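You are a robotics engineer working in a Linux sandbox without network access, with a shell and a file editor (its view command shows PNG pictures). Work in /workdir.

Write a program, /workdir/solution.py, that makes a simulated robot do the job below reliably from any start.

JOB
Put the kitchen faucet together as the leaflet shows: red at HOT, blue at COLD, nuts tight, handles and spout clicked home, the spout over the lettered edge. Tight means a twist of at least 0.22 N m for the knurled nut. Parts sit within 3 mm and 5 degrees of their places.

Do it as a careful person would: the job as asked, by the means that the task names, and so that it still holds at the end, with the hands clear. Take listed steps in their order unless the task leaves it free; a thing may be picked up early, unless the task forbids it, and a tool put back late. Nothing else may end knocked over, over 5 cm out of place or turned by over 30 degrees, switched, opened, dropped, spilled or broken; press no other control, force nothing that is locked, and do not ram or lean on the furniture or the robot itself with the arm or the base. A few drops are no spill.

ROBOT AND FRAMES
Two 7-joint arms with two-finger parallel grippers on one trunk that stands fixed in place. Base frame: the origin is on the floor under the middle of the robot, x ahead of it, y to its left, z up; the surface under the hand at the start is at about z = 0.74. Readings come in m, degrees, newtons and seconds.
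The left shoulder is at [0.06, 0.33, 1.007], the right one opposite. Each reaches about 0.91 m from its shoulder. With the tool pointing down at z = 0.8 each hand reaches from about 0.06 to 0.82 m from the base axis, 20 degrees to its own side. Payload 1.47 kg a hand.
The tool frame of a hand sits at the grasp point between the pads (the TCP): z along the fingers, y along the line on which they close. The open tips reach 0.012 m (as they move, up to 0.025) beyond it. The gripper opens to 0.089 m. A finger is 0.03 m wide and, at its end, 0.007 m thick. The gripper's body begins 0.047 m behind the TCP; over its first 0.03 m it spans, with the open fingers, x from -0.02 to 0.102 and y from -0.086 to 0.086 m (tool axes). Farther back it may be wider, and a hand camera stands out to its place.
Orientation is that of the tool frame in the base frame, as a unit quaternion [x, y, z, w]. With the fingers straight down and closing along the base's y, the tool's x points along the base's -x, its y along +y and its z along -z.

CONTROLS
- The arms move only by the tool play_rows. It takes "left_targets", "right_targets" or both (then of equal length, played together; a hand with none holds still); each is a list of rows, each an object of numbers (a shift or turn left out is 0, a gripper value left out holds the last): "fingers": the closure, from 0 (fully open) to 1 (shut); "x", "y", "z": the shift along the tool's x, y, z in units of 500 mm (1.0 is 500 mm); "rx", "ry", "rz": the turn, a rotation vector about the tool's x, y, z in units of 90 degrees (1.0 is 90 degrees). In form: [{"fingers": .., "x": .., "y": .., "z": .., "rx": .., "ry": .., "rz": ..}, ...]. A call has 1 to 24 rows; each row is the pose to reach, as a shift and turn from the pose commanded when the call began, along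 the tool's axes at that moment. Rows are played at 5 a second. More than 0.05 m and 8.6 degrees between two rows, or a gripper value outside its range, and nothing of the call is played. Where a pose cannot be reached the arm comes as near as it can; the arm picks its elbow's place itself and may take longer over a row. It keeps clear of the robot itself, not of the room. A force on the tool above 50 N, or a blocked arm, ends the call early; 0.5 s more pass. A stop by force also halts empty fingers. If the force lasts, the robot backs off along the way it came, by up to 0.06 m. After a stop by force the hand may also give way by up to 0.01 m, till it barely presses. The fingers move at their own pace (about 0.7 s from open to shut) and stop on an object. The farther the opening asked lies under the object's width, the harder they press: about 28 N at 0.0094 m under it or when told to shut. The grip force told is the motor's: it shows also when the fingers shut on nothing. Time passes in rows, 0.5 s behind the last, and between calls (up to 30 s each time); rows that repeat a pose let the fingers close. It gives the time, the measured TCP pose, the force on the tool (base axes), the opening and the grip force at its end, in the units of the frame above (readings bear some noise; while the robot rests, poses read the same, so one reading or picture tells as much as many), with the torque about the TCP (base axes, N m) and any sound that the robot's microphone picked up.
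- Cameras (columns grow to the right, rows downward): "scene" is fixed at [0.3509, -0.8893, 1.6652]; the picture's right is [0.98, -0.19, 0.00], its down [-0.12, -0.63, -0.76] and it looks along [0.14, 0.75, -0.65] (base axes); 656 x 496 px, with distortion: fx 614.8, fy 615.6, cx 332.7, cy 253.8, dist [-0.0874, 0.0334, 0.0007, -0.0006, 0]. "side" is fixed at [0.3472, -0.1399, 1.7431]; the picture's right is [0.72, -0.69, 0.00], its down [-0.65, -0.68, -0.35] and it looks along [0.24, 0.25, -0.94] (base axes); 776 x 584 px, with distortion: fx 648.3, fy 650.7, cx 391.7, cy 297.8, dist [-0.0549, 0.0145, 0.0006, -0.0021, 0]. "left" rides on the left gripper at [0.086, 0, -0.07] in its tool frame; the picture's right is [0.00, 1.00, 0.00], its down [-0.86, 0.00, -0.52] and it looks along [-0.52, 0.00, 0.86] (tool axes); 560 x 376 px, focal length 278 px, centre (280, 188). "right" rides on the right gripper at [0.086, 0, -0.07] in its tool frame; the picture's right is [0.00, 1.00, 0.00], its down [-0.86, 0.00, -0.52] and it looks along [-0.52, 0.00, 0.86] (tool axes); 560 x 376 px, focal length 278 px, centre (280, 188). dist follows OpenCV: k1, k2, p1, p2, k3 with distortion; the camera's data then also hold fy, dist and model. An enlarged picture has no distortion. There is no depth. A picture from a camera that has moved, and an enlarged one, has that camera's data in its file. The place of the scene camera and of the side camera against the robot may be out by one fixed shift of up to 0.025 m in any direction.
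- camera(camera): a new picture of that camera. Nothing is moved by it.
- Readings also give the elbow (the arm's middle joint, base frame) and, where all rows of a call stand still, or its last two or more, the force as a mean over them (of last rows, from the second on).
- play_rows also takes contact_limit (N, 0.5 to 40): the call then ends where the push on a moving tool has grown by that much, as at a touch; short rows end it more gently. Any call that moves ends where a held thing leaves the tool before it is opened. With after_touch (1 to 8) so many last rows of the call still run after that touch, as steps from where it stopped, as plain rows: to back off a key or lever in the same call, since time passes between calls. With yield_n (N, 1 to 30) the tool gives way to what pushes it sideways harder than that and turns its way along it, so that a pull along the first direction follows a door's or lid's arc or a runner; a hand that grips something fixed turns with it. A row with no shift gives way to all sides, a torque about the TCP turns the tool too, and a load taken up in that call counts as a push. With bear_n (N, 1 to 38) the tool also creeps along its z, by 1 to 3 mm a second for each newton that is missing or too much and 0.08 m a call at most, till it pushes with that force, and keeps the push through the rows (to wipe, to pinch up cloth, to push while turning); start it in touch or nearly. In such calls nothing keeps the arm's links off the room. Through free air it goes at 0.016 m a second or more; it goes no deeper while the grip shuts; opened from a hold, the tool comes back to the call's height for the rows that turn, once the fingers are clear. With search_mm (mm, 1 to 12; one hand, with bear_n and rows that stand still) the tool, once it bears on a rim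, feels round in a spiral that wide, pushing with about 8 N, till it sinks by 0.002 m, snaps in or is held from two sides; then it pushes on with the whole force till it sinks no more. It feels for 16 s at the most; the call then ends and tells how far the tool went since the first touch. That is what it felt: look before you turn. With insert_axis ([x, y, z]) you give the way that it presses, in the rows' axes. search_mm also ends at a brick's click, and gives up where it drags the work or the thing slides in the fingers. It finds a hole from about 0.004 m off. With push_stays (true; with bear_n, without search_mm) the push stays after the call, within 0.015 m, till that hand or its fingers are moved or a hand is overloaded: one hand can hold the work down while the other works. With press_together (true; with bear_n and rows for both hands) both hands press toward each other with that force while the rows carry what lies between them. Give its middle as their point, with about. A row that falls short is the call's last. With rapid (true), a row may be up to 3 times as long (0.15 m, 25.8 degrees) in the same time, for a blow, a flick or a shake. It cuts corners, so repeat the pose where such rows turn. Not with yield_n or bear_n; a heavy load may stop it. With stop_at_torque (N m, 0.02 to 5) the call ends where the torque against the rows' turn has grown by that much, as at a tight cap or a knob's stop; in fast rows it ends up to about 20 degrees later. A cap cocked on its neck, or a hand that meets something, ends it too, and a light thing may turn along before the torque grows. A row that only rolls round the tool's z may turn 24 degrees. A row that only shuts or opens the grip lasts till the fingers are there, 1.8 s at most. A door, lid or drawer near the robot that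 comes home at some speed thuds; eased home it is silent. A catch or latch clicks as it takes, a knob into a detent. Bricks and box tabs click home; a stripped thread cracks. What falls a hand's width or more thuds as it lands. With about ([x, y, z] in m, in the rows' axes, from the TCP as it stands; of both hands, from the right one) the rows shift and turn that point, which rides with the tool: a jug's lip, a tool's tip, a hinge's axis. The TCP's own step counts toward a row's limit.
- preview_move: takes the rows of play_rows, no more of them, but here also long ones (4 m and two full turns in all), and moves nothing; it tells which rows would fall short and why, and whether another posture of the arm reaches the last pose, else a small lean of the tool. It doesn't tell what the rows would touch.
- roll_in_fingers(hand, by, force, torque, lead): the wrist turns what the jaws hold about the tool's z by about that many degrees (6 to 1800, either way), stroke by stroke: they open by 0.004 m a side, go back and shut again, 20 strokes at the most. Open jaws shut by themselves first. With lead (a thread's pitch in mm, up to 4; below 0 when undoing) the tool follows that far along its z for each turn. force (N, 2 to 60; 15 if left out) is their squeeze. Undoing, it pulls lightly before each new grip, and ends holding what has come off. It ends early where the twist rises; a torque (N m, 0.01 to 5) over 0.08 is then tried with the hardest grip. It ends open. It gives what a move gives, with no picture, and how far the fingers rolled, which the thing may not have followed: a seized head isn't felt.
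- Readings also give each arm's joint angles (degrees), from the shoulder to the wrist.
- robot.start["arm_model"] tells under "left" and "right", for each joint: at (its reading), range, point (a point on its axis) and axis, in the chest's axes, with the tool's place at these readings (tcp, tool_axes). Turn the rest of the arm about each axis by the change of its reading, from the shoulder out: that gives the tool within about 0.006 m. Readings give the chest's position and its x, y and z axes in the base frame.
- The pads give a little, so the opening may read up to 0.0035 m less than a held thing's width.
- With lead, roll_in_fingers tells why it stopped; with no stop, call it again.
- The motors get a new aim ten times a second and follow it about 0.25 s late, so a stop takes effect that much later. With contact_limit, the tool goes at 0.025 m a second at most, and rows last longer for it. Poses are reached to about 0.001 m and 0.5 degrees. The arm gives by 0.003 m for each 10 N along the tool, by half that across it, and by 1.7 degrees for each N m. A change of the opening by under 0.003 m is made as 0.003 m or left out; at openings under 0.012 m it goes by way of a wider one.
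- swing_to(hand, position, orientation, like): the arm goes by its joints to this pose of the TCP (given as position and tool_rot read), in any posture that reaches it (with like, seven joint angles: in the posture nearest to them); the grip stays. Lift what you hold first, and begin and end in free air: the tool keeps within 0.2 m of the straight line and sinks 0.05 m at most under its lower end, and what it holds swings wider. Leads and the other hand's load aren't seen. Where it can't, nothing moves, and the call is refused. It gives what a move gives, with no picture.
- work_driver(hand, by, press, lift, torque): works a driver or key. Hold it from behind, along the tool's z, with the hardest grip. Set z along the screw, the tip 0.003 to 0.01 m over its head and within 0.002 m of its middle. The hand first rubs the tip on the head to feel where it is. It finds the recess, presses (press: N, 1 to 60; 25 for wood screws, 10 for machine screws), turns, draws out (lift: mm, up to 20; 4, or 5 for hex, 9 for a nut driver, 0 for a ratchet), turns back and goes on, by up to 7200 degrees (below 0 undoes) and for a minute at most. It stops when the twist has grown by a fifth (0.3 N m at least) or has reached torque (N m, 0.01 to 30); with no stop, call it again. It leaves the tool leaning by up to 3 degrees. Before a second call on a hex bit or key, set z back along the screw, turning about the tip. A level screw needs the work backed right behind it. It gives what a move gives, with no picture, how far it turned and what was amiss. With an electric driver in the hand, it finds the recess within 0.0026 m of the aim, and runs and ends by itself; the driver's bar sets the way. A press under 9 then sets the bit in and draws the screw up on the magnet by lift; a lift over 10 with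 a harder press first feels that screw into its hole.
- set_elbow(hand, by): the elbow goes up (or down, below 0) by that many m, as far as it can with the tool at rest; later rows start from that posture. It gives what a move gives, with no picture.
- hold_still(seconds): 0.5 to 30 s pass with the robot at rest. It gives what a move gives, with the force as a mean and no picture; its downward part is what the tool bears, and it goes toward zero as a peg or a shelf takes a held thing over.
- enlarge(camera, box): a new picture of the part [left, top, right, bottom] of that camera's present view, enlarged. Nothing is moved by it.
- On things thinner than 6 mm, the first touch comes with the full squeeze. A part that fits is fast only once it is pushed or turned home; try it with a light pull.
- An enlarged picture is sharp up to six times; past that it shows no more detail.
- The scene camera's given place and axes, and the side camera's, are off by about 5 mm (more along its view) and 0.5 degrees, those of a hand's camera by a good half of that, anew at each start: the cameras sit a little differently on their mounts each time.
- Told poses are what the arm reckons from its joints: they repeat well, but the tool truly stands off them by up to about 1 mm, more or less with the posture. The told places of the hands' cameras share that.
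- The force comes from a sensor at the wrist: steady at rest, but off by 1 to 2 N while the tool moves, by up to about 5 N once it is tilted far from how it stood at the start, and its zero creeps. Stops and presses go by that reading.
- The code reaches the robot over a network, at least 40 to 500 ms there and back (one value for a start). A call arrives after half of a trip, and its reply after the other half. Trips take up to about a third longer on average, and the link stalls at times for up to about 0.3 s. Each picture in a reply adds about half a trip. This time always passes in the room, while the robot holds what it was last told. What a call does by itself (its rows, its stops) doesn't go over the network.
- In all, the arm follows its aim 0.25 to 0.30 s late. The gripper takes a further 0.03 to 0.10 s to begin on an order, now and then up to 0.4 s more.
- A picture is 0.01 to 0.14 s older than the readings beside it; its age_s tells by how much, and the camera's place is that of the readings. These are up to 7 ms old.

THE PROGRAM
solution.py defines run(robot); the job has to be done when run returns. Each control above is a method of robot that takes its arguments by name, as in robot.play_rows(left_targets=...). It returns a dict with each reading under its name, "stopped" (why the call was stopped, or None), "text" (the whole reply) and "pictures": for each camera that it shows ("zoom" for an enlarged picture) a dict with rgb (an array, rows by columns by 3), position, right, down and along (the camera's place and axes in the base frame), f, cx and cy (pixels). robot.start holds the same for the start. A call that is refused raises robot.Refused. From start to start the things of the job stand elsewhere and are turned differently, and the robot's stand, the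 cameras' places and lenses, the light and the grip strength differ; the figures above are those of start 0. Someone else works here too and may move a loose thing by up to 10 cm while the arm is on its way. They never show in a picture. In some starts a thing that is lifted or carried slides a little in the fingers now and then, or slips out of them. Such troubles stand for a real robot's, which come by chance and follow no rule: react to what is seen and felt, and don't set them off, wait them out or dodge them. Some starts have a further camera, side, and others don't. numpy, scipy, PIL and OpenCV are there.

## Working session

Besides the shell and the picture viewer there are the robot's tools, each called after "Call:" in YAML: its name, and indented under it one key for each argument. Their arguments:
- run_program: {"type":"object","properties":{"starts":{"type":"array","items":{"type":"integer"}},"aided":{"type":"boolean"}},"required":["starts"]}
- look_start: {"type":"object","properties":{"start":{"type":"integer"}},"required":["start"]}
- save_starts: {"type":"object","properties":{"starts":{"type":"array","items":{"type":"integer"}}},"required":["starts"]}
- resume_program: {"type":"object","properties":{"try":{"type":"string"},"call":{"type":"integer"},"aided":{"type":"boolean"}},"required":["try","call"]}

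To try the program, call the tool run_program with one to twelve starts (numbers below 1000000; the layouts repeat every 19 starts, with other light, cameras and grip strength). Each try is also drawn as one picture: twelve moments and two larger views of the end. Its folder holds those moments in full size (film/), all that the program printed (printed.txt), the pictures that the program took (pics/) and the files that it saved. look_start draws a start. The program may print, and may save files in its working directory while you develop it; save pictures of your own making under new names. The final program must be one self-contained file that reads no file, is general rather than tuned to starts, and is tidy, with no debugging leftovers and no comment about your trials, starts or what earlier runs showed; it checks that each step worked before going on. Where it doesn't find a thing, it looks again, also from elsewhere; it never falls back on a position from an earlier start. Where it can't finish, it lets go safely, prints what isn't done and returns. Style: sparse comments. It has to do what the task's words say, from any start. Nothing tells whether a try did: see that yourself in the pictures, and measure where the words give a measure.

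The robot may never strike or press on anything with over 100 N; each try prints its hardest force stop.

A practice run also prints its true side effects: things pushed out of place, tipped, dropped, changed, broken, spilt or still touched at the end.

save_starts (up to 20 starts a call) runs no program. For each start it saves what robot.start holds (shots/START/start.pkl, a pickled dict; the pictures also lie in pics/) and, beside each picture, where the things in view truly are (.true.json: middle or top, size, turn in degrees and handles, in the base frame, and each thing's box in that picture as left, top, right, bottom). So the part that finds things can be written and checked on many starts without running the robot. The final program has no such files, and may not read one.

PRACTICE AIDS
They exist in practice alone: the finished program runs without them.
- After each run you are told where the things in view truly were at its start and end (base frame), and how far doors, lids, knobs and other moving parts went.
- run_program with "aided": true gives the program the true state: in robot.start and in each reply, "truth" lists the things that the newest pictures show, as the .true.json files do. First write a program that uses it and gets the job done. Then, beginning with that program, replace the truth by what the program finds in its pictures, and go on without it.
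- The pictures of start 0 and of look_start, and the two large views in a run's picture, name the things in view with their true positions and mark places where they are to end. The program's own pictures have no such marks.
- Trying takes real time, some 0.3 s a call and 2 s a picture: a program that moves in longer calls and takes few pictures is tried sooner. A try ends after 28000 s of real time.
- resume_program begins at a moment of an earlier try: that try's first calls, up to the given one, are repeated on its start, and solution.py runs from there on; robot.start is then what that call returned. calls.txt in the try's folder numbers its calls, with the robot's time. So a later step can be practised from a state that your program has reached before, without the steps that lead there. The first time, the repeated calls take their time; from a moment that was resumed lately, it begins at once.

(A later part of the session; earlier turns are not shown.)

```bash
cd /workdir; ls; wc -l src/*.py; cat src/a_geometry.py src/b_arm.py
```

```text
__pycache__
ba0.py
cal0.pkl
cal2_0.pkl
cal2_10.pkl
cal_0.pkl
cal_10.pkl
dev.py
exp.py
fing.pkl
loader.py
meas.py
mont.py
mounts.pkl
o1.txt
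o2.txt
par.sh
pics
runs
shots
sl.py
solution.py
sp_0.pkl
sp_10.pkl
spout0.pkl
src
start0
survey_collect.py
t1.py
t10.py
t11.py
t12.py
t13.py
t14.py
t15.py
t16.py
t17.py
t18.py
t2.py
t3.py
t4.py
t5.py
t6.py
t7.py
t8.py
t9.py
t_kin.py
v
xl.py
xlib.py
  104 src/a_geometry.py
  169 src/b_arm.py
  184 src/c_shapes.py
  386 src/d_vision.py
  189 src/e_parts.py
  230 src/f_bench.py
  109 src/g_plan.py
 1371 total
"""Puts the kitchen faucet together: deck plate, cartridges, nuts, handles, collar, spout."""
from collections import namedtuple
from functools import lru_cache
from itertools import combinations, product

import cv2
import numpy as np
from scipy.optimize import least_squares
from scipy.spatial.distance import cdist
from scipy.spatial.transform import Rotation

MM = 0.001
TABLE = 0.74
EX, EY, EZ = np.eye(3)
RANDOM = np.random.default_rng(0)


class Trouble(Exception):
    """A step did not work; it may be tried again."""


class Hopeless(Exception):
    """The job cannot go on."""


# ---------------------------------------------------------------- geometry

def unit(v):
    v = np.asarray(v, float)
    return v / np.maximum(np.linalg.norm(v, axis=-1, keepdims=True), 1e-12)


def turn(vector):
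    """Rotation matrix of a rotation vector in degrees."""
    return cv2.Rodrigues(np.radians(np.asarray(vector, float)))[0]


def turn_of(matrix):
    return Rotation.from_matrix(matrix[..., :3, :3]).as_rotvec(degrees=True)


def frame(position=(0, 0, 0), rotation=None):
    pose = np.eye(4)
    pose[:3, 3] = position
    if rotation is not None:
        pose[:3, :3] = rotation
    return pose


def spun(vector):
    return frame(rotation=turn(vector))


def inverse(pose):
    return frame(-pose[:3, :3].T @ pose[:3, 3], pose[:3, :3].T)


def carry(pose, points):
    return np.asarray(points) @ pose[:3, :3].T + pose[:3, 3]


def shifted(pose, by):
    return frame(pose[:3, 3] + by, pose[:3, :3])


def backed(pose, by):
    return shifted(pose, -by * pose[:3, 2])


def angle_between(a, b):
    return float(np.degrees(np.arccos(np.clip(unit(a) @ unit(b), -1, 1))))


def aligning(a, b):
    """The least rotation that takes direction a to direction b."""
    axis = np.cross(a, b)
    if np.linalg.norm(axis) < 1e-9:
        axis = np.cross(a, EX if abs(unit(a)[0]) < 0.9 else EY)
    return turn(unit(axis) * angle_between(a, b))


def gap(a, b):
    """Distance and angle between two poses."""
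    return (float(np.linalg.norm(a[:3, 3] - b[:3, 3])),
            float(np.linalg.norm(turn_of(a[:3, :3].T @ b[:3, :3]))))


def straight(start, goal, step):
    """Poses on the straight way, the start left out."""
    length, angle = gap(start, goal)
    swing = turn_of(goal[:3, :3] @ start[:3, :3].T)
    return [frame(start[:3, 3] + share * (goal[:3, 3] - start[:3, 3]), turn(swing * share) @ start[:3, :3])
            for share in np.linspace(0, 1, int(max(length / step, angle / 5)) + 2)[1:]]


def heading(v):
    return float(np.degrees(np.arctan2(v[1], v[0])))


def hand_axes(yaw, pitch=0.0):
    """Fingers down, pitched so that they point to the heading yaw; the camera trails."""
    return turn(EZ * yaw) @ turn(-EY * pitch) @ np.diag([-1.0, 1.0, -1.0])


# ---------------------------------------------------------------- arms

OPEN = 0.0887
SIDES = {"left": 1.0, "right": -1.0}
CAMERA = frame((0.086, 0, -0.07), np.array([[0, -0.857, -0.515], [1, 0, 0], [0, -0.515, 0.857]]))


def tip_reach(width):
    """How far the fingertips stand beyond the TCP at an opening."""
    link = 0.0355 - (OPEN - width) / 2
    return float(np.sqrt(0.055 ** 2 - link ** 2) - 0.030)


def chain(a, b, radius, count=4):
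    return [(*point, radius) for point in np.linspace(a, b, count)]


@lru_cache(maxsize=None)
def gripper_balls(millimetres):
    """Balls (x, y, z, radius) that fill the gripper at an opening, in the tool's frame."""
    half, tip = millimetres / 2, tip_reach(millimetres * MM) / MM
    elbow = (0, 44 + 0.72 * half, -40 - 0.014 * half ** 2)
    side = [(x, half + 3.2, tip - z, 3.2) for x in np.linspace(-12.3, 12.3, 6) for z in (3.2, 8, 13, 18, 24, 30, 36)]
    side += [(x, half + y, tip - 0.5, 0.5) for x in (-15, 15) for y in (0.5, 6)]
    side += [(x, half + 9.5, tip - z, 4) for x in (-5, 0, 5) for z in range(12, 40, 5)]
    side += chain((0, half + 11, tip - 44), elbow, 11) + chain(elbow, (0, 40, -95), 11)[1:]
    side += chain((0, half + 7, tip - 48), (0, 14, -54), 7)
    side += [(x, y, z, 16) for x in (-6, 16) for y in (11, 34) for z in (-64, -88)] + [(3, 18, -125, 35)]
    middle = [(-42, 0, -100, 24), (91, 0, -81, 24), (0, 0, -165, 40), (0, 0, -205, 42)]
    middle += chain((38, 0, -120), (80, 0, -90), 11)
    return np.vstack([side, np.array(side) * (1, -1, 1, 1), middle]) * MM


def hand_balls(pose, width):
    balls = gripper_balls(round(min(width, OPEN) / MM))
    return np.c_[carry(pose, balls[:, :3]), balls[:, 3]]


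class Arm:
    """One arm: its kinematics, its readings and its moves."""

    def __init__(self, robot, readings, name):
        self.robot, self.readings, self.name, self.side = robot, readings, name, SIDES[name]
        model = readings["arm_model"][name]
        chest = frame(readings["chest position"], np.array(readings["chest axes"]).T)
        self.points = carry(chest, model["point"])
        self.axes = unit(model["axis"]) @ chest[:3, :3].T
        self.zero = np.array(model["at"])
        self.limits = np.array(model["range"])
        self.home = chest @ frame(model["tcp"], np.array(model["tool_axes"]).T)
        self.shoulder = self.points[0]
        self.aim = self.pose
        self.mount = np.eye(4)
        self.sounds = []

    def read(self, what):
        return np.array(self.readings[f"{self.name}_{what}"], float)

    @property
    def pose(self):
        return frame(self.read("position"), Rotation.from_quat(self.read("tool_rot")).as_matrix())

    @property
    def width(self):
        return max(float(self.read("width")), 0.0)

    def forward(self, joints):
        pose, points, axes = np.eye(4), [], []
        for point, axis, angle in zip(self.points, self.axes, joints - self.zero):
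            points.append(carry(pose, point))
            axes.append(pose[:3, :3] @ axis)
            rotation = turn(axis * angle)
            pose = pose @ frame(point - rotation @ point, rotation)
        return pose @ self.home, np.array(points), np.array(axes)

    def link_balls(self, joints):
        points = self.forward(joints)[1]
        return np.array(chain(points[3], points[4], 0.055, 6) + chain(points[4], points[6], 0.048, 3)[1:])

    def balls(self):
        return np.vstack([hand_balls(self.pose, self.width), self.link_balls(self.read("joint angles"))])

    def solve(self, pose, margin=0.0):
        """Joint angles with the elbow up for a pose, or None; margin is spare reach."""
        wrist = pose[:3, 3] - 0.247 * pose[:3, 2] - self.shoulder
        if not 0.2 < np.linalg.norm(wrist) < 0.725 - margin:
            return None
        joints = np.array([-self.side * heading(wrist), 25, 0, 80, 0, 70, 0], float)
        moving = [0, 1, 3, 4, 5, 6]
        now, _, axes = self.forward(joints)
        joints[6] = turn_of(pose[:3, :3] @ (aligning(now[:3, 2], pose[:3, 2]) @ now[:3, :3]).T) \
            @ pose[:3, 2] * np.sign(axes[6] @ now[:3, 2])
        for _ in range(40):
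            now, points, axes = self.forward(joints)
            error = np.r_[pose[:3, 3] - now[:3, 3],
                          0.3 * cv2.Rodrigues(pose[:3, :3] @ now[:3, :3].T)[0].ravel()]
            if np.linalg.norm(error) < 0.05 * MM:
                joints[[4, 6]] = (joints[[4, 6]] + 180) % 360 - 180
                inside = np.all((joints > self.limits[:, 0] + 1 + 400 * margin)
                                & (joints < self.limits[:, 1] - 1 - 400 * margin))
                spare = 0.647 - np.linalg.norm(points[4] - self.shoulder)
                return joints if inside and spare > margin else None
            jacobian = np.hstack([np.cross(axes, now[:3, 3] - points), 0.3 * axes])[moving].T
            step = np.degrees(np.linalg.solve(jacobian.T @ jacobian + 2e-5 * np.eye(6),
                                              jacobian.T @ error))
            joints[moving] += step * min(1.0, 20 / np.abs(step).max())
            joints[3] = max(joints[3], 27)
        return None

    def within_reach(self, pose):
        """The pose, drawn toward the shoulder as far as it takes to reach it."""
        for _ in range(25):
            if self.solve(pose, 0.005) is not None:
                break
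            pose = shifted(pose, unit((self.shoulder - pose[:3, 3]) * (1, 1, 0)) * 0.01)
        return pose

    def sweep(self, start, goal, step):
        """Joint angles on the way between two postures, a step or its like in angle apart."""
        poses = [self.forward(joints)[0] for joints in np.linspace(start, goal, 7)]
        length, angle = np.max([gap(a, b) for a, b in zip(poses, poses[1:])], axis=0) * 6
        return np.linspace(start, goal, int(max(length / step, angle / min(7.3, 400 * step))) + 2)[1:]

    def call(self, control, **arguments):
        reply = getattr(self.robot, control)(**arguments)
        self.readings.update(reply)
        if reply.get("heard"):
            self.sounds.append(str(reply["heard"]))
        return reply

    def play(self, poses, width=None, **options):
        rows = []
        for pose in poses:
            step = inverse(self.aim) @ pose
            values = np.r_[step[:3, 3] / 0.5, turn_of(step) / 90]
            rows.append(dict(zip(("x", "y", "z", "rx", "ry", "rz"), map(float, values))))
            if width is not None:
                rows[-1]["fingers"] = float(np.clip(1 - width / OPEN, 0, 1))
        reply = self.call("play_rows", **{self.name + "_targets": rows}, **options)
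        self.aim = self.pose if reply["stopped"] or "bear_n" in options else poses[-1]
        return reply["stopped"]

    def follow(self, poses, width=None, **options):
        for first in range(0, len(poses), 21):
            stopped = self.play(poses[first:first + 21], width, **options)
            if stopped:
                return stopped
        return None

    def move(self, goal, step=0.02, **options):
        """A straight move; returns why it was stopped, if it was."""
        return self.follow(straight(self.aim, goal, step), **options)

    def swing(self, goal):
        """Goes by the joints, which restores the posture with the elbow up."""
        quaternion = Rotation.from_matrix(goal[:3, :3]).as_quat()
        self.call("swing_to", hand=self.name, position=goal[:3, 3].tolist(),
                  orientation=quaternion.tolist(), like=self.solve(goal).tolist())
        self.settle()

    def settle(self):
        """Comes to rest, so that later moves count from where the hand truly is."""
        self.call("hold_still", seconds=0.5)
        self.aim = self.pose

    def grip(self, width):
        self.play([self.aim], width)
```

```bash
cd /workdir; cat src/c_shapes.py src/d_vision.py
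```

```text
# ---------------------------------------------------------------- shapes
# A piece has a signed distance and edge samples: point, tangent and, for the outline of a
# round surface, its signed radius. Pieces are given in millimetres.

def line_edges(a, b, radius=0.0, step=2.5 * MM):
    a, b = np.asarray(a, float), np.asarray(b, float)
    count = int(np.clip(np.linalg.norm(b - a) / step, 2, 30))
    points = a + (np.arange(count)[:, None] + 0.5) / count * (b - a)
    return np.vstack([np.hstack([points, np.tile([*unit(b - a), r], (count, 1))])
                      for r in ({radius, -radius})])


def circle_edges(radius, height):
    count = int(np.clip(radius * 2.5 / MM, 14, 40))
    angles = np.arange(count) * 2 * np.pi / count
    cos, sin, zero = np.cos(angles), np.sin(angles), np.zeros(count)
    return np.stack([radius * cos, radius * sin, zero + height, -sin, cos, zero, zero], axis=1)


def place_edges(pose, edges):
    return np.hstack([carry(pose, edges[:, :3]), edges[:, 3:6] @ pose[:3, :3].T, edges[:, 6:]])


def segment_distance(points, starts, ends):
    offset, along = points[:, None] - starts, ends - starts
    share = np.clip(np.einsum("nmi,mi->nm", offset, along) / (along ** 2).sum(1), 0, 1)
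    offset -= share[..., None] * along
    return np.sqrt(np.einsum("nmi,nmi->nm", offset, offset).min(1))


class Lathe:
    """A closed profile of (radius, height) turned about an axis."""

    def __init__(self, profile, at=(0, 0, 0), axis=EZ, bands=()):
        self.profile = np.array(profile, float) * MM
        self.next = np.roll(self.profile, -1, axis=0)
        self.pose = frame(np.array(at) * MM, aligning(EZ, axis))
        edges = [circle_edges(r, z) for r, z in [*self.profile, *(np.array(bands) * MM)] if r > 0]
        edges += [line_edges(EZ * z0, EZ * z1, r0) for (r0, z0), (r1, z1) in zip(self.profile, self.next)
                  if r0 == r1 > 0 and z1 - z0 > 3 * MM]
        self.edges = place_edges(self.pose, np.vstack(edges))

    def distance(self, points):
        local = carry(inverse(self.pose), points)
        flat = np.stack([np.hypot(local[:, 0], local[:, 1]), local[:, 2]], axis=1)
        skin = (self.profile[:, 0] > 0) | (self.next[:, 0] > 0)
        (r0, z0), (r1, z1) = self.profile[skin].T, self.next[skin].T
        r, z = flat[:, :1], flat[:, 1:]
        crossings = ((z0 > z) != (z1 > z)) & (r < r0 + (z - z0) * (r1 - r0) / (z1 - z0 + 1e-12))
        sign = 1 - 2 * (crossings.sum(1) % 2)
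        return sign * segment_distance(flat, self.profile[skin], self.next[skin])


class Block:
    """A box between two corners; its upper edges may be rounded."""

    def __init__(self, low, high, rounding=0.0):
        low, high = np.array(low) * MM, np.array(high) * MM
        self.middle, self.half, self.rounding = (low + high) / 2, abs(high - low) / 2, rounding * MM
        signs = np.array([[-1, -1], [1, -1], [1, 1], [-1, 1], [-1, -1]])
        top = self.middle + (self.half - self.rounding) * np.c_[signs, np.ones(5)]
        foot = self.middle + self.half * np.c_[signs, -np.ones(5)]
        self.corners = np.vstack([top[:4], foot[:4]])
        self.edges = np.vstack([line_edges(top[i], top[i + 1], self.rounding) for i in range(4)]
                               + [line_edges(foot[i], foot[i + 1]) for i in range(4)])

    def distance(self, points):
        beyond = abs(points - self.middle) - self.half + self.rounding
        return np.linalg.norm(np.maximum(beyond, 0), axis=1) + np.minimum(beyond.max(1), 0) - self.rounding


class Pipe:
    """A round tube along a path."""

    def __init__(self, path, radius):
        self.path, self.radius = np.array(path, float) * MM, radius * MM
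        self.edges = np.vstack([line_edges(a, b, self.radius, 4 * MM)
                                for a, b in zip(self.path, self.path[1:])])

    def distance(self, points):
        return segment_distance(points, self.path[:-1], self.path[1:]) - self.radius


class Balls:
    """A heap of balls (x, y, z, radius), in metres."""

    def __init__(self, balls):
        self.balls = balls

    def distance(self, points, _=None):
        return (cdist(points, self.balls[:, :3]) - self.balls[:, 3]).min(1, initial=1.0)


class Shape:
    """A rigid union of pieces. Marks are further edges on it, paint lists (point, colour), and
    the sketch is the few edges that a coarse search goes by."""

    def __init__(self, pieces, marks=(), paint=(), sketch=None):
        self.pieces = pieces
        edges = np.vstack([piece.edges for piece in pieces] + list(marks))
        reach = abs(edges[:, 6:]) * np.sqrt(1 - np.minimum(edges[:, 3:6] ** 2, 1))
        self.low, self.high = (edges[:, :3] - reach).min(0), (edges[:, :3] + reach).max(0)
        self.middle = (self.low + self.high) / 2
        self.edges = edges[(edges[:, 6] != 0) | (self.distance(edges[:, :3]) > -0.4 * MM)]
        self.sketch = self.edges[::max(1, len(self.edges) // 80)] if sketch is None else sketch
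        self.paint = np.array([point for point, _ in paint], float).reshape(-1, 3) * MM
        self.colours = np.array([colour for _, colour in paint], int)
        across = unit(np.cross(self.edges[:, 3:6], [0.3, 0.9, 0.2])) * self.edges[:, 6:]
        self.skin = np.vstack([self.edges[:, :3] + across,
                               self.edges[:, :3] + np.cross(self.edges[:, 3:6], across)])[::3]

    def distance(self, points, within=0.02):
        """Signed distance; beyond `within` it is only a lower bound."""
        result = np.linalg.norm(np.maximum(abs(points - self.middle) - (self.high - self.low) / 2, 0), axis=1)
        near = result <= within
        if near.any():
            result[near] = np.min([piece.distance(points[near]) for piece in self.pieces], axis=0)
        return result


def outline(corners):
    corners = np.array(corners, float) * MM
    return np.vstack([line_edges(a, b) for a, b in zip(corners, np.roll(corners, -1, axis=0))])


def hole_edges(radius, at):
    return place_edges(frame(np.array(at) * MM), circle_edges(radius * MM, 0))


RED, BLUE, BRASS, DARK = range(4)

# The body's frame: on the table under the middle post, x away from the lettering, y toward HOT.
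SPAN, SLAB_TOP, POST_TOP = 101.6, 50, 90
POST = [(10.5, 60), (15, 60), (15, 88.7), (13.7, POST_TOP), (11.7, POST_TOP), (10.5, 88.8)]
BODY = Shape(
    [Block((-64.5, -160, 22), (54, 160, SLAB_TOP), 1), Block((-17.5, -118, SLAB_TOP), (17.5, 118, 60), 1.5)]
    + [Lathe(POST, (0, y, 0)) for y in (SPAN, 0, -SPAN)],
    [outline([(x, y + dy, SLAB_TOP) for x, dy in ((-59, -27), (-35, -27), (-35, 27), (-59, 27))])
     for y in (102, -102)],
    [((x, side * y, SLAB_TOP), colour) for side, colour in ((1, RED), (-1, BLUE))
     for x in (-54, -40) for y in (81, 102, 123)] + [((0, y, 60), BRASS) for y in (-70, -35, 35, 70)])
HOLDER = Shape([Block((-30, -24, 0), (30, 24, 25.5))], [hole_edges(10.2, (0, 0, 25.5))])
RACK = Shape([Block((-65, -22, 0), (65, 22, 12))], [hole_edges(10.6, (x, 0, 12)) for x in (-40, 40)])
PLATE = Shape([Block((-27, -130, 0), (27, 130, 16), 2)],
              [hole_edges(16.4, (0, y, 16)) for y in (SPAN, 0, -SPAN)])
NUT = Shape([Lathe([(15, 0), (21, 0), (21, 18), (19.2, 19.7), (6.3, 19.7), (6.3, 15.5), (15, 15.5)])],
            paint=[((0, 0, 18), DARK)])
COLLAR = Shape([Lathe([(16.2, 0), (20.4, 0), (20.4, 22.5), (19.4, 23.5), (16.2, 23.5)])])


def cartridge_shape(colour):
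    profile = [(0, 0), (9, 0), (10, 1), (10, 28), (14, 28), (14, 30.5), (5, 30.5), (5, 55), (3.8, 56), (0, 56)]
    return Shape([Lathe(profile, bands=[(10, 4), (10, 7)])],
                 paint=[((0, 0, z), colour) for z in (14, 22)] + [((0, 0, z), BRASS) for z in (46, 52)])


def handle_shape(colour):
    hub = [(5.3, 0), (15, 0), (15, 12), (11, 16), (11, 30.5), (9.5, 32.5), (8.3, 32.5), (8.3, 34),
           (0, 34), (0, 18), (5.3, 18)]
    spoke = [(0, 9), (5, 9), (5, 26.5), (3.5, 28), (0, 28)]
    return Shape([Lathe(hub)] + [Lathe(spoke, (0, 0, 25), axis) for axis in (EX, EY, -EX, -EY)],
                 paint=[((x, y, 34), colour) for x in (-3, 3) for y in (-3, 3)])


# The spout's frame: at the end of its plug, z up the shank, the outlet toward -x.
TUBE, BEND, BEND_HEIGHT = 9, 50, 136


def on_bend(degrees):
    angle = np.radians(degrees)
    return np.array([BEND * (np.cos(angle) - 1), 0, BEND_HEIGHT + BEND * np.sin(angle)])


SPINE = np.array([*((0, 0, z) for z in (45, 70, 95, 120)), *map(on_bend, range(0, 181, 10)),
                  (-2 * BEND, 0, 125), (-2 * BEND, 0, 112)]) * MM
SPOUT = Shape(
    [Lathe([(0, 0), (9, 0), (10, 1), (10, 28), (19.5, 28), (19.5, 33), (14.5, 38), (0, 38)],
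           bands=[(10, 7), (10, 9.3), (10, 15), (10, 17.3)]),
     Pipe([(0, 0, 39), *map(on_bend, range(0, 181, 15)), (-2 * BEND, 0, 121)], TUBE),
     Lathe([(0, 0), (10.5, 0), (10.5, 18), (0, 18)], (-2 * BEND, 0, 103))],
    paint=[((0, 0, z), BRASS) for z in (4, 12, 21)],
    sketch=np.c_[(SPINE[1:] + SPINE[:-1]) / 2, unit(np.diff(SPINE, axis=0))])


# ---------------------------------------------------------------- pictures

class View:
    """A picture with its camera; `free` is how far it sees before the robot is in the way."""

    def __init__(self, picture, hand=None, mount=np.eye(4)):
        self.rgb, self.f, self.hand = picture["rgb"], float(picture["f"]), hand
        self.centre = np.array([picture["cx"], picture["cy"]]) - 0.5
        axes = np.stack([picture["right"], picture["down"], picture["along"]], axis=1)
        self.told = frame(picture["position"], Rotation.from_matrix(axes).as_matrix())
        self.free = np.pad(np.full(np.array(self.rgb.shape[:2]) - 6, 9, np.float32), 3)
        self.clear = (self.free > 1).astype(np.uint8)
        self.levels = {}
        self.set_mount(mount)

    def set_mount(self, mount):
        self.pose = self.told @ mount
        self.eye = self.pose[:3, 3]

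    def project(self, points):
        local = (points - self.eye) @ self.pose[:3, :3]
        depth = np.maximum(local[..., 2], 1e-3)
        return self.centre + self.f * local[..., :2] / depth[..., None], depth

    def rays(self, pixels):
        return np.c_[(pixels - self.centre) / self.f, np.ones(len(pixels))] @ self.pose[:3, :3].T

    def shows(self, points):
        pixels, depth = self.project(points)
        return depth < sample(self.free, pixels, cv2.INTER_NEAREST)

    def hide(self, balls):
        pixels, depth = self.project(balls[:, :3])
        for k in np.argsort(-depth):
            if depth[k] > balls[k, 3] and abs(pixels[k]).max() < 1e4:
                radius = (balls[k, 3] + 1.5 * MM) * self.f / depth[k]
                cv2.circle(self.free, pixels[k].astype(int).tolist(), int(radius), float(depth[k]), -1)
        self.clear = (self.free > 1).astype(np.uint8)

    def level(self, k):
        """The picture, halved k times."""
        if k not in self.levels:
            self.levels[k] = (cv2.pyrDown(self.level(k - 1) if k > 1 else self.rgb) if k
                              else cv2.GaussianBlur(self.rgb, (0, 0), 0.6))
        return self.levels[k]

    def contour(self, edges):
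        return edges[:, :3] + edges[:, 6:] * unit(np.cross(edges[:, 3:6], self.eye - edges[:, :3]))


def sample(image, pixels, how=cv2.INTER_LINEAR):
    grid = np.clip(pixels, -1e4, 1e4).astype(np.float32).reshape(-1, 2)
    count = len(grid)
    grid = np.vstack([grid, np.zeros((512 - count % 512, 2), np.float32)]).reshape(-1, 512, 2)
    values = cv2.remap(image, grid, None, how)
    return values.reshape(-1, *image.shape[2:])[:count].reshape(pixels.shape[:-1] + image.shape[2:])


def distance_to(solids, points, within=0.02):
    result = np.full(len(points), 1.0)
    for shape, pose in solids:
        result = np.minimum(result, shape.distance(carry(inverse(pose), points), within))
    return result


SIGHT_STEPS = np.r_[0.8, 1.6, 2.6, 4, 6, 8.5, 11.5, np.arange(15, 90, 5.0)] * MM


def in_sight(view, points, solids):
    seen = view.shows(points)
    steps = points[seen, None] + SIGHT_STEPS[:, None] * unit(view.eye - points[seen])[:, None]
    depth = distance_to(solids, steps.reshape(-1, 3), 0).reshape(-1, len(SIGHT_STEPS))
    seen[seen] = depth.min(1) > -0.25 * MM
    return seen


def edge_candidates(view, edges, spread):
    """For each sample: the picture's edges across it, as offsets in metres and weights."""
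    points = view.contour(edges)
    pixels, depth = view.project(points)
    along = unit(view.project(points + 1e-4 * edges[:, 3:6])[0] - pixels)
    normals = np.stack([-along[:, 1], along[:, 0]], axis=1)
    normals[((pixels - view.project(edges[:, :3])[0]) * normals).sum(1) < 0] *= -1
    scale = view.f / depth
    k = int(np.clip(np.floor(np.log2(min(spread, 2.5 * MM) * np.median(scale) / 1.6)), 0, 3))
    per_metre = np.median(scale) / 2 ** k
    reach = int(np.ceil((3 * spread + 4 * MM) * per_metre)) + 2
    steps = np.arange(-reach, reach + 1.0)
    spots = pixels[:, None] / 2 ** k + steps[:, None] * normals[:, None]
    strips = [sample(view.level(k), spots + tap * along[:, None]).astype(np.float32) for tap in (-1.5, 0, 1.5)]
    profile = sum(strips) / 3
    across = (((profile[:, 2:] - profile[:, :-2]) / 2) ** 2).mean(2)
    askew = (((strips[2] - strips[0])[:, 1:-1] / 3) ** 2).mean(2)
    strength = np.sqrt(across)
    before, here, after = strength[:, :-2], strength[:, 1:-1], strength[:, 2:]
    peak = (here >= before) & (here > after)
    shift = np.where(peak, 0.5 * (before - after) / np.minimum(before - 2 * here + after, -1e-6), 0)
    weights = peak * (np.maximum(across - 5 * askew, 0) / (across + FAINT ** 2))[:, 1:-1]
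    # Highlights run inside a shiny tube; its outline is the edge with none close outside it.
    outer = np.zeros_like(weights)
    for by in range(2, int(OUTER * MM * per_metre) + 1):
        outer[:, :-by] = np.maximum(outer[:, :-by], weights[:, by:])
    weights *= 1 - 0.9 * outer * (abs(edges[:, 6:]) > 3 * MM)
    return pixels, normals / scale[:, None], (steps[2:-2] + shift) * 2 ** k / scale[:, None], weights


FAINT, OUTER = 1.8, 5


def fit_edges(build, slack, views, solids, spreads):
    """Moves the edges build(x, view) onto those of the pictures; slack is the prior on x.

    Returns x and the support: how much more edge lies on the samples than beside them.
    """
    size = len(slack)
    x, support, firmness = np.zeros(size), 0.0, np.diag((MM / np.array(slack, float)) ** 2)
    sight = {}
    for spread in np.array(spreads) * MM:
        found = []
        for view in views:
            edges = build(x, view)
            if view not in sight or spread > MM:
                sight[view] = in_sight(view, view.contour(edges), solids(x, view)) & (
                    np.linalg.norm(np.cross(edges[:, 3:6], unit(view.eye - edges[:, :3])), axis=1) > 0.25)
            seen = sight[view]
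            if seen.sum() < 8:
                continue
            pixels, normals, offsets, weights = edge_candidates(view, edges[seen], spread)
            slopes = [((view.project(view.contour(build(x + step, view)[seen]))[0] - pixels) * normals).sum(1) / 0.1
                      for step in np.eye(size) * 0.1]
            beside = sum((weights * np.exp(-0.5 * ((offsets - by) / spread) ** 2)).max(1) / 2
                         for by in (-2.5 * MM, 2.5 * MM))
            order = np.argsort(-weights * np.exp(-0.1 * (offsets / spread) ** 2), axis=1)[:, :3]
            found.append((np.reshape(slopes, (size, len(pixels))).T, np.take_along_axis(offsets, order, 1),
                          np.take_along_axis(weights, order, 1), beside))
        if not found:
            return x, 0.0
        slopes, offsets, weights, beside = (np.concatenate(part) for part in zip(*found))
        step = np.zeros(size)
        for _ in range(8):
            share = weights * np.exp(-0.5 * ((offsets - (slopes @ step)[:, None]) / spread) ** 2)
            trust = share.sum(1) + 1e-9
            target = (share * offsets).sum(1) / trust
            weighted = slopes.T * (trust / (trust + 0.3))
            step = np.linalg.solve(weighted @ slopes + firmness, weighted @ target - firmness @ x)
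        x, support = x + step, float((share.max(1) - beside).sum() / (len(share) + 20))
    return x, support


# Slack along x, y, z in millimetres and about them in degrees.
LYING, LEVEL, LOOSE = (20, 20, 0, 0, 0, 20), (20, 20, 20, 0, 0, 20), (20,) * 6
FINE = (2, 1.2, 0.7, 0.5)


def fit(shape, pose, views, slack=LOOSE, spreads=FINE, others=(), axes=np.eye(3)):
    """Fits a shape's pose to the pictures; returns it with its support."""
    free = np.flatnonzero(slack)
    pivot = frame(carry(pose, shape.middle), axes)
    rest = inverse(pivot) @ pose
    cache = {}

    def moved(x):
        change = np.zeros(6)
        change[free] = x
        return pivot @ frame(change[:3] * MM, turn(change[3:])) @ rest

    def build(x, _):
        if x.tobytes() not in cache:
            cache[x.tobytes()] = place_edges(moved(x), shape.edges)
        return cache[x.tobytes()]

    x, support = fit_edges(build, np.array(slack)[free], views,
                           lambda x, _: [(shape, moved(x)), *others], spreads)
    return moved(x), support


def calibrate(views):
    """How the two hand cameras truly sit, and the points in space of features that views share."""
    sift = cv2.SIFT_create(1500, contrastThreshold=0.02)
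    features = []
    for view in views:
        points, marks = sift.detectAndCompute(cv2.cvtColor(view.rgb, cv2.COLOR_RGB2GRAY), view.clear)
        pixels = np.array([point.pt for point in points]) - 0.25
        features.append((np.c_[(pixels - view.centre) / view.f, np.ones(len(pixels))], marks))
    pairs = []
    for i, j in combinations(range(len(views)), 2):
        (rays_a, marks_a), (rays_b, marks_b) = features[i], features[j]
        likeness = unit(marks_a) @ unit(marks_b).T
        second, best = np.partition(likeness, -2, axis=1)[:, -2:].T
        pairs += [(i, j, rays_a[k], rays_b[likeness[k].argmax()])
                  for k in np.flatnonzero(1 - best < 0.62 * (1 - second))]
    if len(pairs) < 100:
        raise Trouble("too few features to calibrate the hand cameras")
    first, second, rays_a, rays_b = map(np.array, zip(*pairs))
    told = np.array([view.told for view in views])
    hands = [list(SIDES).index(view.hand) for view in views]

    def mounts(x):
        return np.array([frame(part[:3] * MM, turn(part[3:])) for part in x.reshape(2, 6)])

    def meet(x):
        poses = told @ mounts(x)[hands]
        a = np.einsum("nij,nj->ni", poses[first, :3, :3], rays_a)
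        b = np.einsum("nij,nj->ni", poses[second, :3, :3], rays_b)
        base, normal = poses[second, :3, 3] - poses[first, :3, 3], np.cross(a, b)
        square = (normal ** 2).sum(1)
        s, t = ((np.cross(base, ray) * normal).sum(1) / square for ray in (b, a))
        miss = (base * normal).sum(1) / np.sqrt(square) / np.hypot(s, t) * 556
        return miss, poses[first, :3, 3] + a * s[:, None], np.minimum(s, t)

    x = np.zeros(12)
    miss, points, depth = meet(x)
    good = (abs(miss) < 25) & (depth > 0.1) & (depth < 0.7) & (points[:, 2] > TABLE - 0.05)
    for scale in (4, 1.2, 0.5):
        x = least_squares(lambda x: np.r_[meet(x)[0][good], x * np.tile([0.1, 0.1, 0.1, 1, 1, 1], 2)], x,
                          loss="cauchy", f_scale=scale).x
    miss, points, _ = meet(x)
    return dict(zip(SIDES, mounts(x))), points[good & (abs(miss) < 1)]


def refit_mounts(mounts, body, views):
    """Refines the cameras' mounts with the faucet body, whose height is known, as the target."""
    def change(x, hand):
        part = x[6 * list(SIDES).index(hand):][:6]
        return frame(part[:3] * MM, turn(part[3:]))

    def placed(x, view):
        moved = body @ frame([x[12] * MM, x[13] * MM, 0], turn(EZ * x[14]))
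        return view.pose @ inverse(view.pose @ change(x, view.hand)) @ moved

    x, _ = fit_edges(lambda x, view: place_edges(placed(x, view), BODY.edges),
                     [0.5, 0.5, 2, 0.05, 0.05, 0.05] * 2 + [9] * 3, views,
                     lambda x, view: [(BODY, placed(x, view))], (2, 1.2, 0.7, 0.5, 0.4))
    return {hand: mounts[hand] @ change(x, hand) for hand in SIDES}


def coloured_areas(view):
    """Warm and cool colour that is wider than any part, in the picture halved twice."""
    logs = np.log(view.level(2) + 10.0)
    cool = logs[..., 2] - logs[..., 0]
    cool -= np.median(np.r_[cool[abs(cool) < 0.3], 0])
    size = int(0.034 * view.f / 4 / max(view.eye[2] - TABLE - 0.03, 0.1)) | 1
    disc = cv2.getStructuringElement(cv2.MORPH_ELLIPSE, (size, size))
    return [cv2.morphologyEx(cv2.medianBlur(np.uint8(sign * cool > 0.28), 5), cv2.MORPH_OPEN, disc)
            for sign in (-1, 1)]


def colour_shares(rgb):
    logs = np.log(rgb + 6.0)
    warm, cool = logs[..., 0] - logs[..., 1], logs[..., 2] - logs[..., 1]
    return np.clip(np.stack([np.minimum((warm - 0.5) / 0.25, (cool + 0.5) / 0.2), (cool - 0.25) / 0.2,
                             np.minimum((-cool - 0.42) / 0.15, (0.62 - warm) / 0.1),
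                             (40 - rgb.max(-1)) / 15], axis=-1), 0, 1)


def tint(shape, pose, views):
    """How much of each colour the pictures show at a shape's red or blue paint."""
    points = carry(pose, shape.paint[shape.colours <= BLUE])
    seen = [sample(view.level(0), view.project(points)[0])[view.shows(points)] for view in views]
    return colour_shares(np.vstack(seen).astype(float)).sum(0) / (sum(map(len, seen)) + 1e-9)


def picture_features(view, blur, known):
    """Edge direction (as a doubled angle), business and colours, blurred by that many pixels."""
    k = int(np.clip(np.floor(np.log2(blur / 1.5)), 0, 3))
    image = view.level(k).astype(np.float32)
    gx, gy = (cv2.Scharr(image, -1, *d, scale=1 / 32) for d in ((1, 0), (0, 1)))
    xx, xy, yy = (gx * gx).mean(2), (gx * gy).mean(2), (gy * gy).mean(2)
    edges = np.dstack([yy - xx, -2 * xy, xx + yy]) / (xx + yy + 3.0 ** 2)[..., None]
    maps = np.dstack([edges, colour_shares(image), np.ones_like(xx)]) * view.clear[::2 ** k, ::2 ** k, None]
    if known:
        wide = cv2.resize(cv2.dilate(sum(coloured_areas(view)), None, iterations=2), xx.shape[::-1])
        maps[wide > 0] *= np.float32([0] * 7 + [0.3])
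        explained = np.zeros(xx.shape, np.uint8)
        for shape, pose in known:
            for piece in shape.pieces if shape is not SPOUT else ():
                pixels, depth = view.project(view.contour(place_edges(pose, piece.edges)))
                if (depth > 0.05).any():
                    cv2.fillConvexPoly(explained, cv2.convexHull((pixels[depth > 0.05] / 2 ** k).astype(np.int32)), 1)
        maps[cv2.dilate(explained, None) > 0] *= np.float32([0.6] * 3 + [0.1] * 4 + [0.6])
    return cv2.GaussianBlur(maps, (0, 0), blur / 2 ** k), k


PAIRS = np.array([(0, 0), (1, 1), (2, 2), (0, 1), (0, 2), (1, 2)]).T


class Evidence:
    """What the pictures say about edges and colours, gathered in a grid of cells."""

    def __init__(self, views, low, high, step, known=()):
        self.low, self.step = np.array(low, float), step
        self.size = np.ceil((np.array(high) - low) / step).astype(int) + 1
        self.places = (self.low + step * np.indices(self.size).reshape(3, -1).T).astype(np.float32)
        cells, most = np.zeros((len(self.places), 12), np.float32), np.zeros(len(self.places), np.float32)
        for view in views:
            maps, k = picture_features(view, 0.6 * step * view.f / max(view.eye[2] - TABLE - 0.03, 0.2), known)
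            halves = [np.ascontiguousarray(maps[..., i:i + 4]) for i in (0, 4)]
            right, down, along = view.pose[:3, :3].T.astype(np.float32)
            for first in range(0, len(cells), 60000):
                pixels = view.project(self.places[first:first + 60000])[0].astype(np.float32)
                seen = np.flatnonzero(((pixels > 0) & (pixels < view.clear.shape[::-1])).all(1))
                found = np.hstack([sample(half, pixels[seen] / 2 ** k) for half in halves])
                slant = ((pixels[seen] - view.centre) / view.f).astype(np.float32)
                u, v = right - slant[:, :1] * along, down - slant[:, 1:] * along
                a, b = found[:, :1] * u + found[:, 1:2] * v, found[:, 1:2] * u - found[:, :1] * v
                cells[first + seen] += np.hstack([a[:, PAIRS[0]] * u[:, PAIRS[1]] + b[:, PAIRS[0]] * v[:, PAIRS[1]],
                                                  found[:, 2:]])
                most[first + seen] = np.maximum(most[first + seen], found[:, 3 + BRASS])
        self.brass = cells[:, 7 + BRASS] - most
        cells /= cells[:, 11:] + 0.25 * len(views)
        cells[distance_to(known, self.places, 0.002) < 0] = 0
        self.grain, self.busy, self.colours = cells[:, :6].copy(), cells[:, 6].copy(), cells[:, 7:11].copy()

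    def cell(self, points):
        index = np.rint((points - self.low) / self.step).astype(np.int32)
        inside = ((index >= 0) & (index < self.size)).all(-1)
        return (index[..., 0] * self.size[1] + index[..., 1]) * self.size[2] + index[..., 2], inside

    def scores(self, shape, rotations, places):
        """How well the shape fits at each rotation and place (one place each)."""
        result = [np.zeros(0)]
        for first in range(0, len(places), 4000):
            spins, at = rotations[first:first + 4000].transpose(0, 2, 1), places[first:first + 4000, None]
            cells, inside = self.cell(at + shape.sketch[:, :3] @ spins)
            tangents = (shape.sketch[:, 3:6] @ spins).astype(np.float32)
            wanted = tangents[..., PAIRS[0]] * tangents[..., PAIRS[1]] * np.float32([1, 1, 1, 2, 2, 2])
            score = (np.einsum("nmc,nmc->nm", self.grain[cells * inside], wanted) * inside).mean(1)
            if len(shape.paint):
                cells, inside = self.cell(at + shape.paint @ spins)
                score += 0.25 * (self.colours[cells * inside, shape.colours] * inside).mean(1)
            result.append(score)
        return np.concatenate(result)

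    def search(self, shape, rotations, places, slack, count):
        """The best distinct poses near the given ones."""
        scores = self.scores(shape, rotations, places)
        order = np.argsort(-scores)[:20000]
        scores, rotations, places = scores[order], rotations[order], places[order]
        middles, found = places + rotations @ shape.middle, []
        while len(found) < 3 * count and scores.max(initial=-1) > -1:
            best = scores.argmax()
            rotation, middle = rotations[best], middles[best]
            alike = rotations[:, :, 2] @ rotation[:, 2] > 0.8
            scores[alike & (np.linalg.norm(middles - middle, axis=1) < 0.015)] = -1
            for share in (1, 0.7, 0.5, 0.3, 0.2):
                change = RANDOM.normal(size=(250, 6)) * slack * share * (np.arange(250) > 0)[:, None]
                spins = Rotation.from_rotvec(change[:, 3:], degrees=True).as_matrix() @ rotation
                tried = self.scores(shape, spins, middle + change[:, :3] * MM - spins @ shape.middle)
                rotation, middle = spins[tried.argmax()], middle + change[tried.argmax(), :3] * MM
            found.append((tried.max(), frame(middle - rotation @ shape.middle, rotation)))
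        poses = []
        for _, pose in sorted(found, key=lambda entry: -entry[0]):
            if all(gap(pose, other)[0] > 0.008 or angle_between(pose[:3, 2], other[:3, 2]) > 10 for other in poses):
                poses.append(pose)
        return poses[:count]

    def brass_spots(self, count):
        """Where two or more pictures agree on brass that nothing known explains."""
        brass = self.brass * (self.busy > 0)
        for _ in range(count):
            spot = self.places[brass.argmax()]
            brass[np.linalg.norm(self.places - spot, axis=1) < 0.02] = 0
            yield spot

    def strands(self, count):
        """The cells that most look like a piece of tube, with its direction."""
        tensors = np.zeros((len(self.grain), 3, 3))
        tensors[:, PAIRS[1], PAIRS[0]] = self.grain
        strengths, directions = np.linalg.eigh(tensors)
        best = np.argsort(-strengths[:, 2])[:count]
        return self.places[best], directions[best, :, 2]


def each_with_each(rotations, places):
    return np.repeat(rotations, len(places), axis=0), np.tile(places, (len(rotations), 1))


def yaws(angles):
    return np.array([turn(EZ * angle) for angle in angles])


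def floor_grid(low, high, step):
    xs, ys = np.meshgrid(np.arange(low[0], high[0], step), np.arange(low[1], high[1], step))
    return np.c_[xs.ravel(), ys.ravel(), np.full(xs.size, TABLE)]
```

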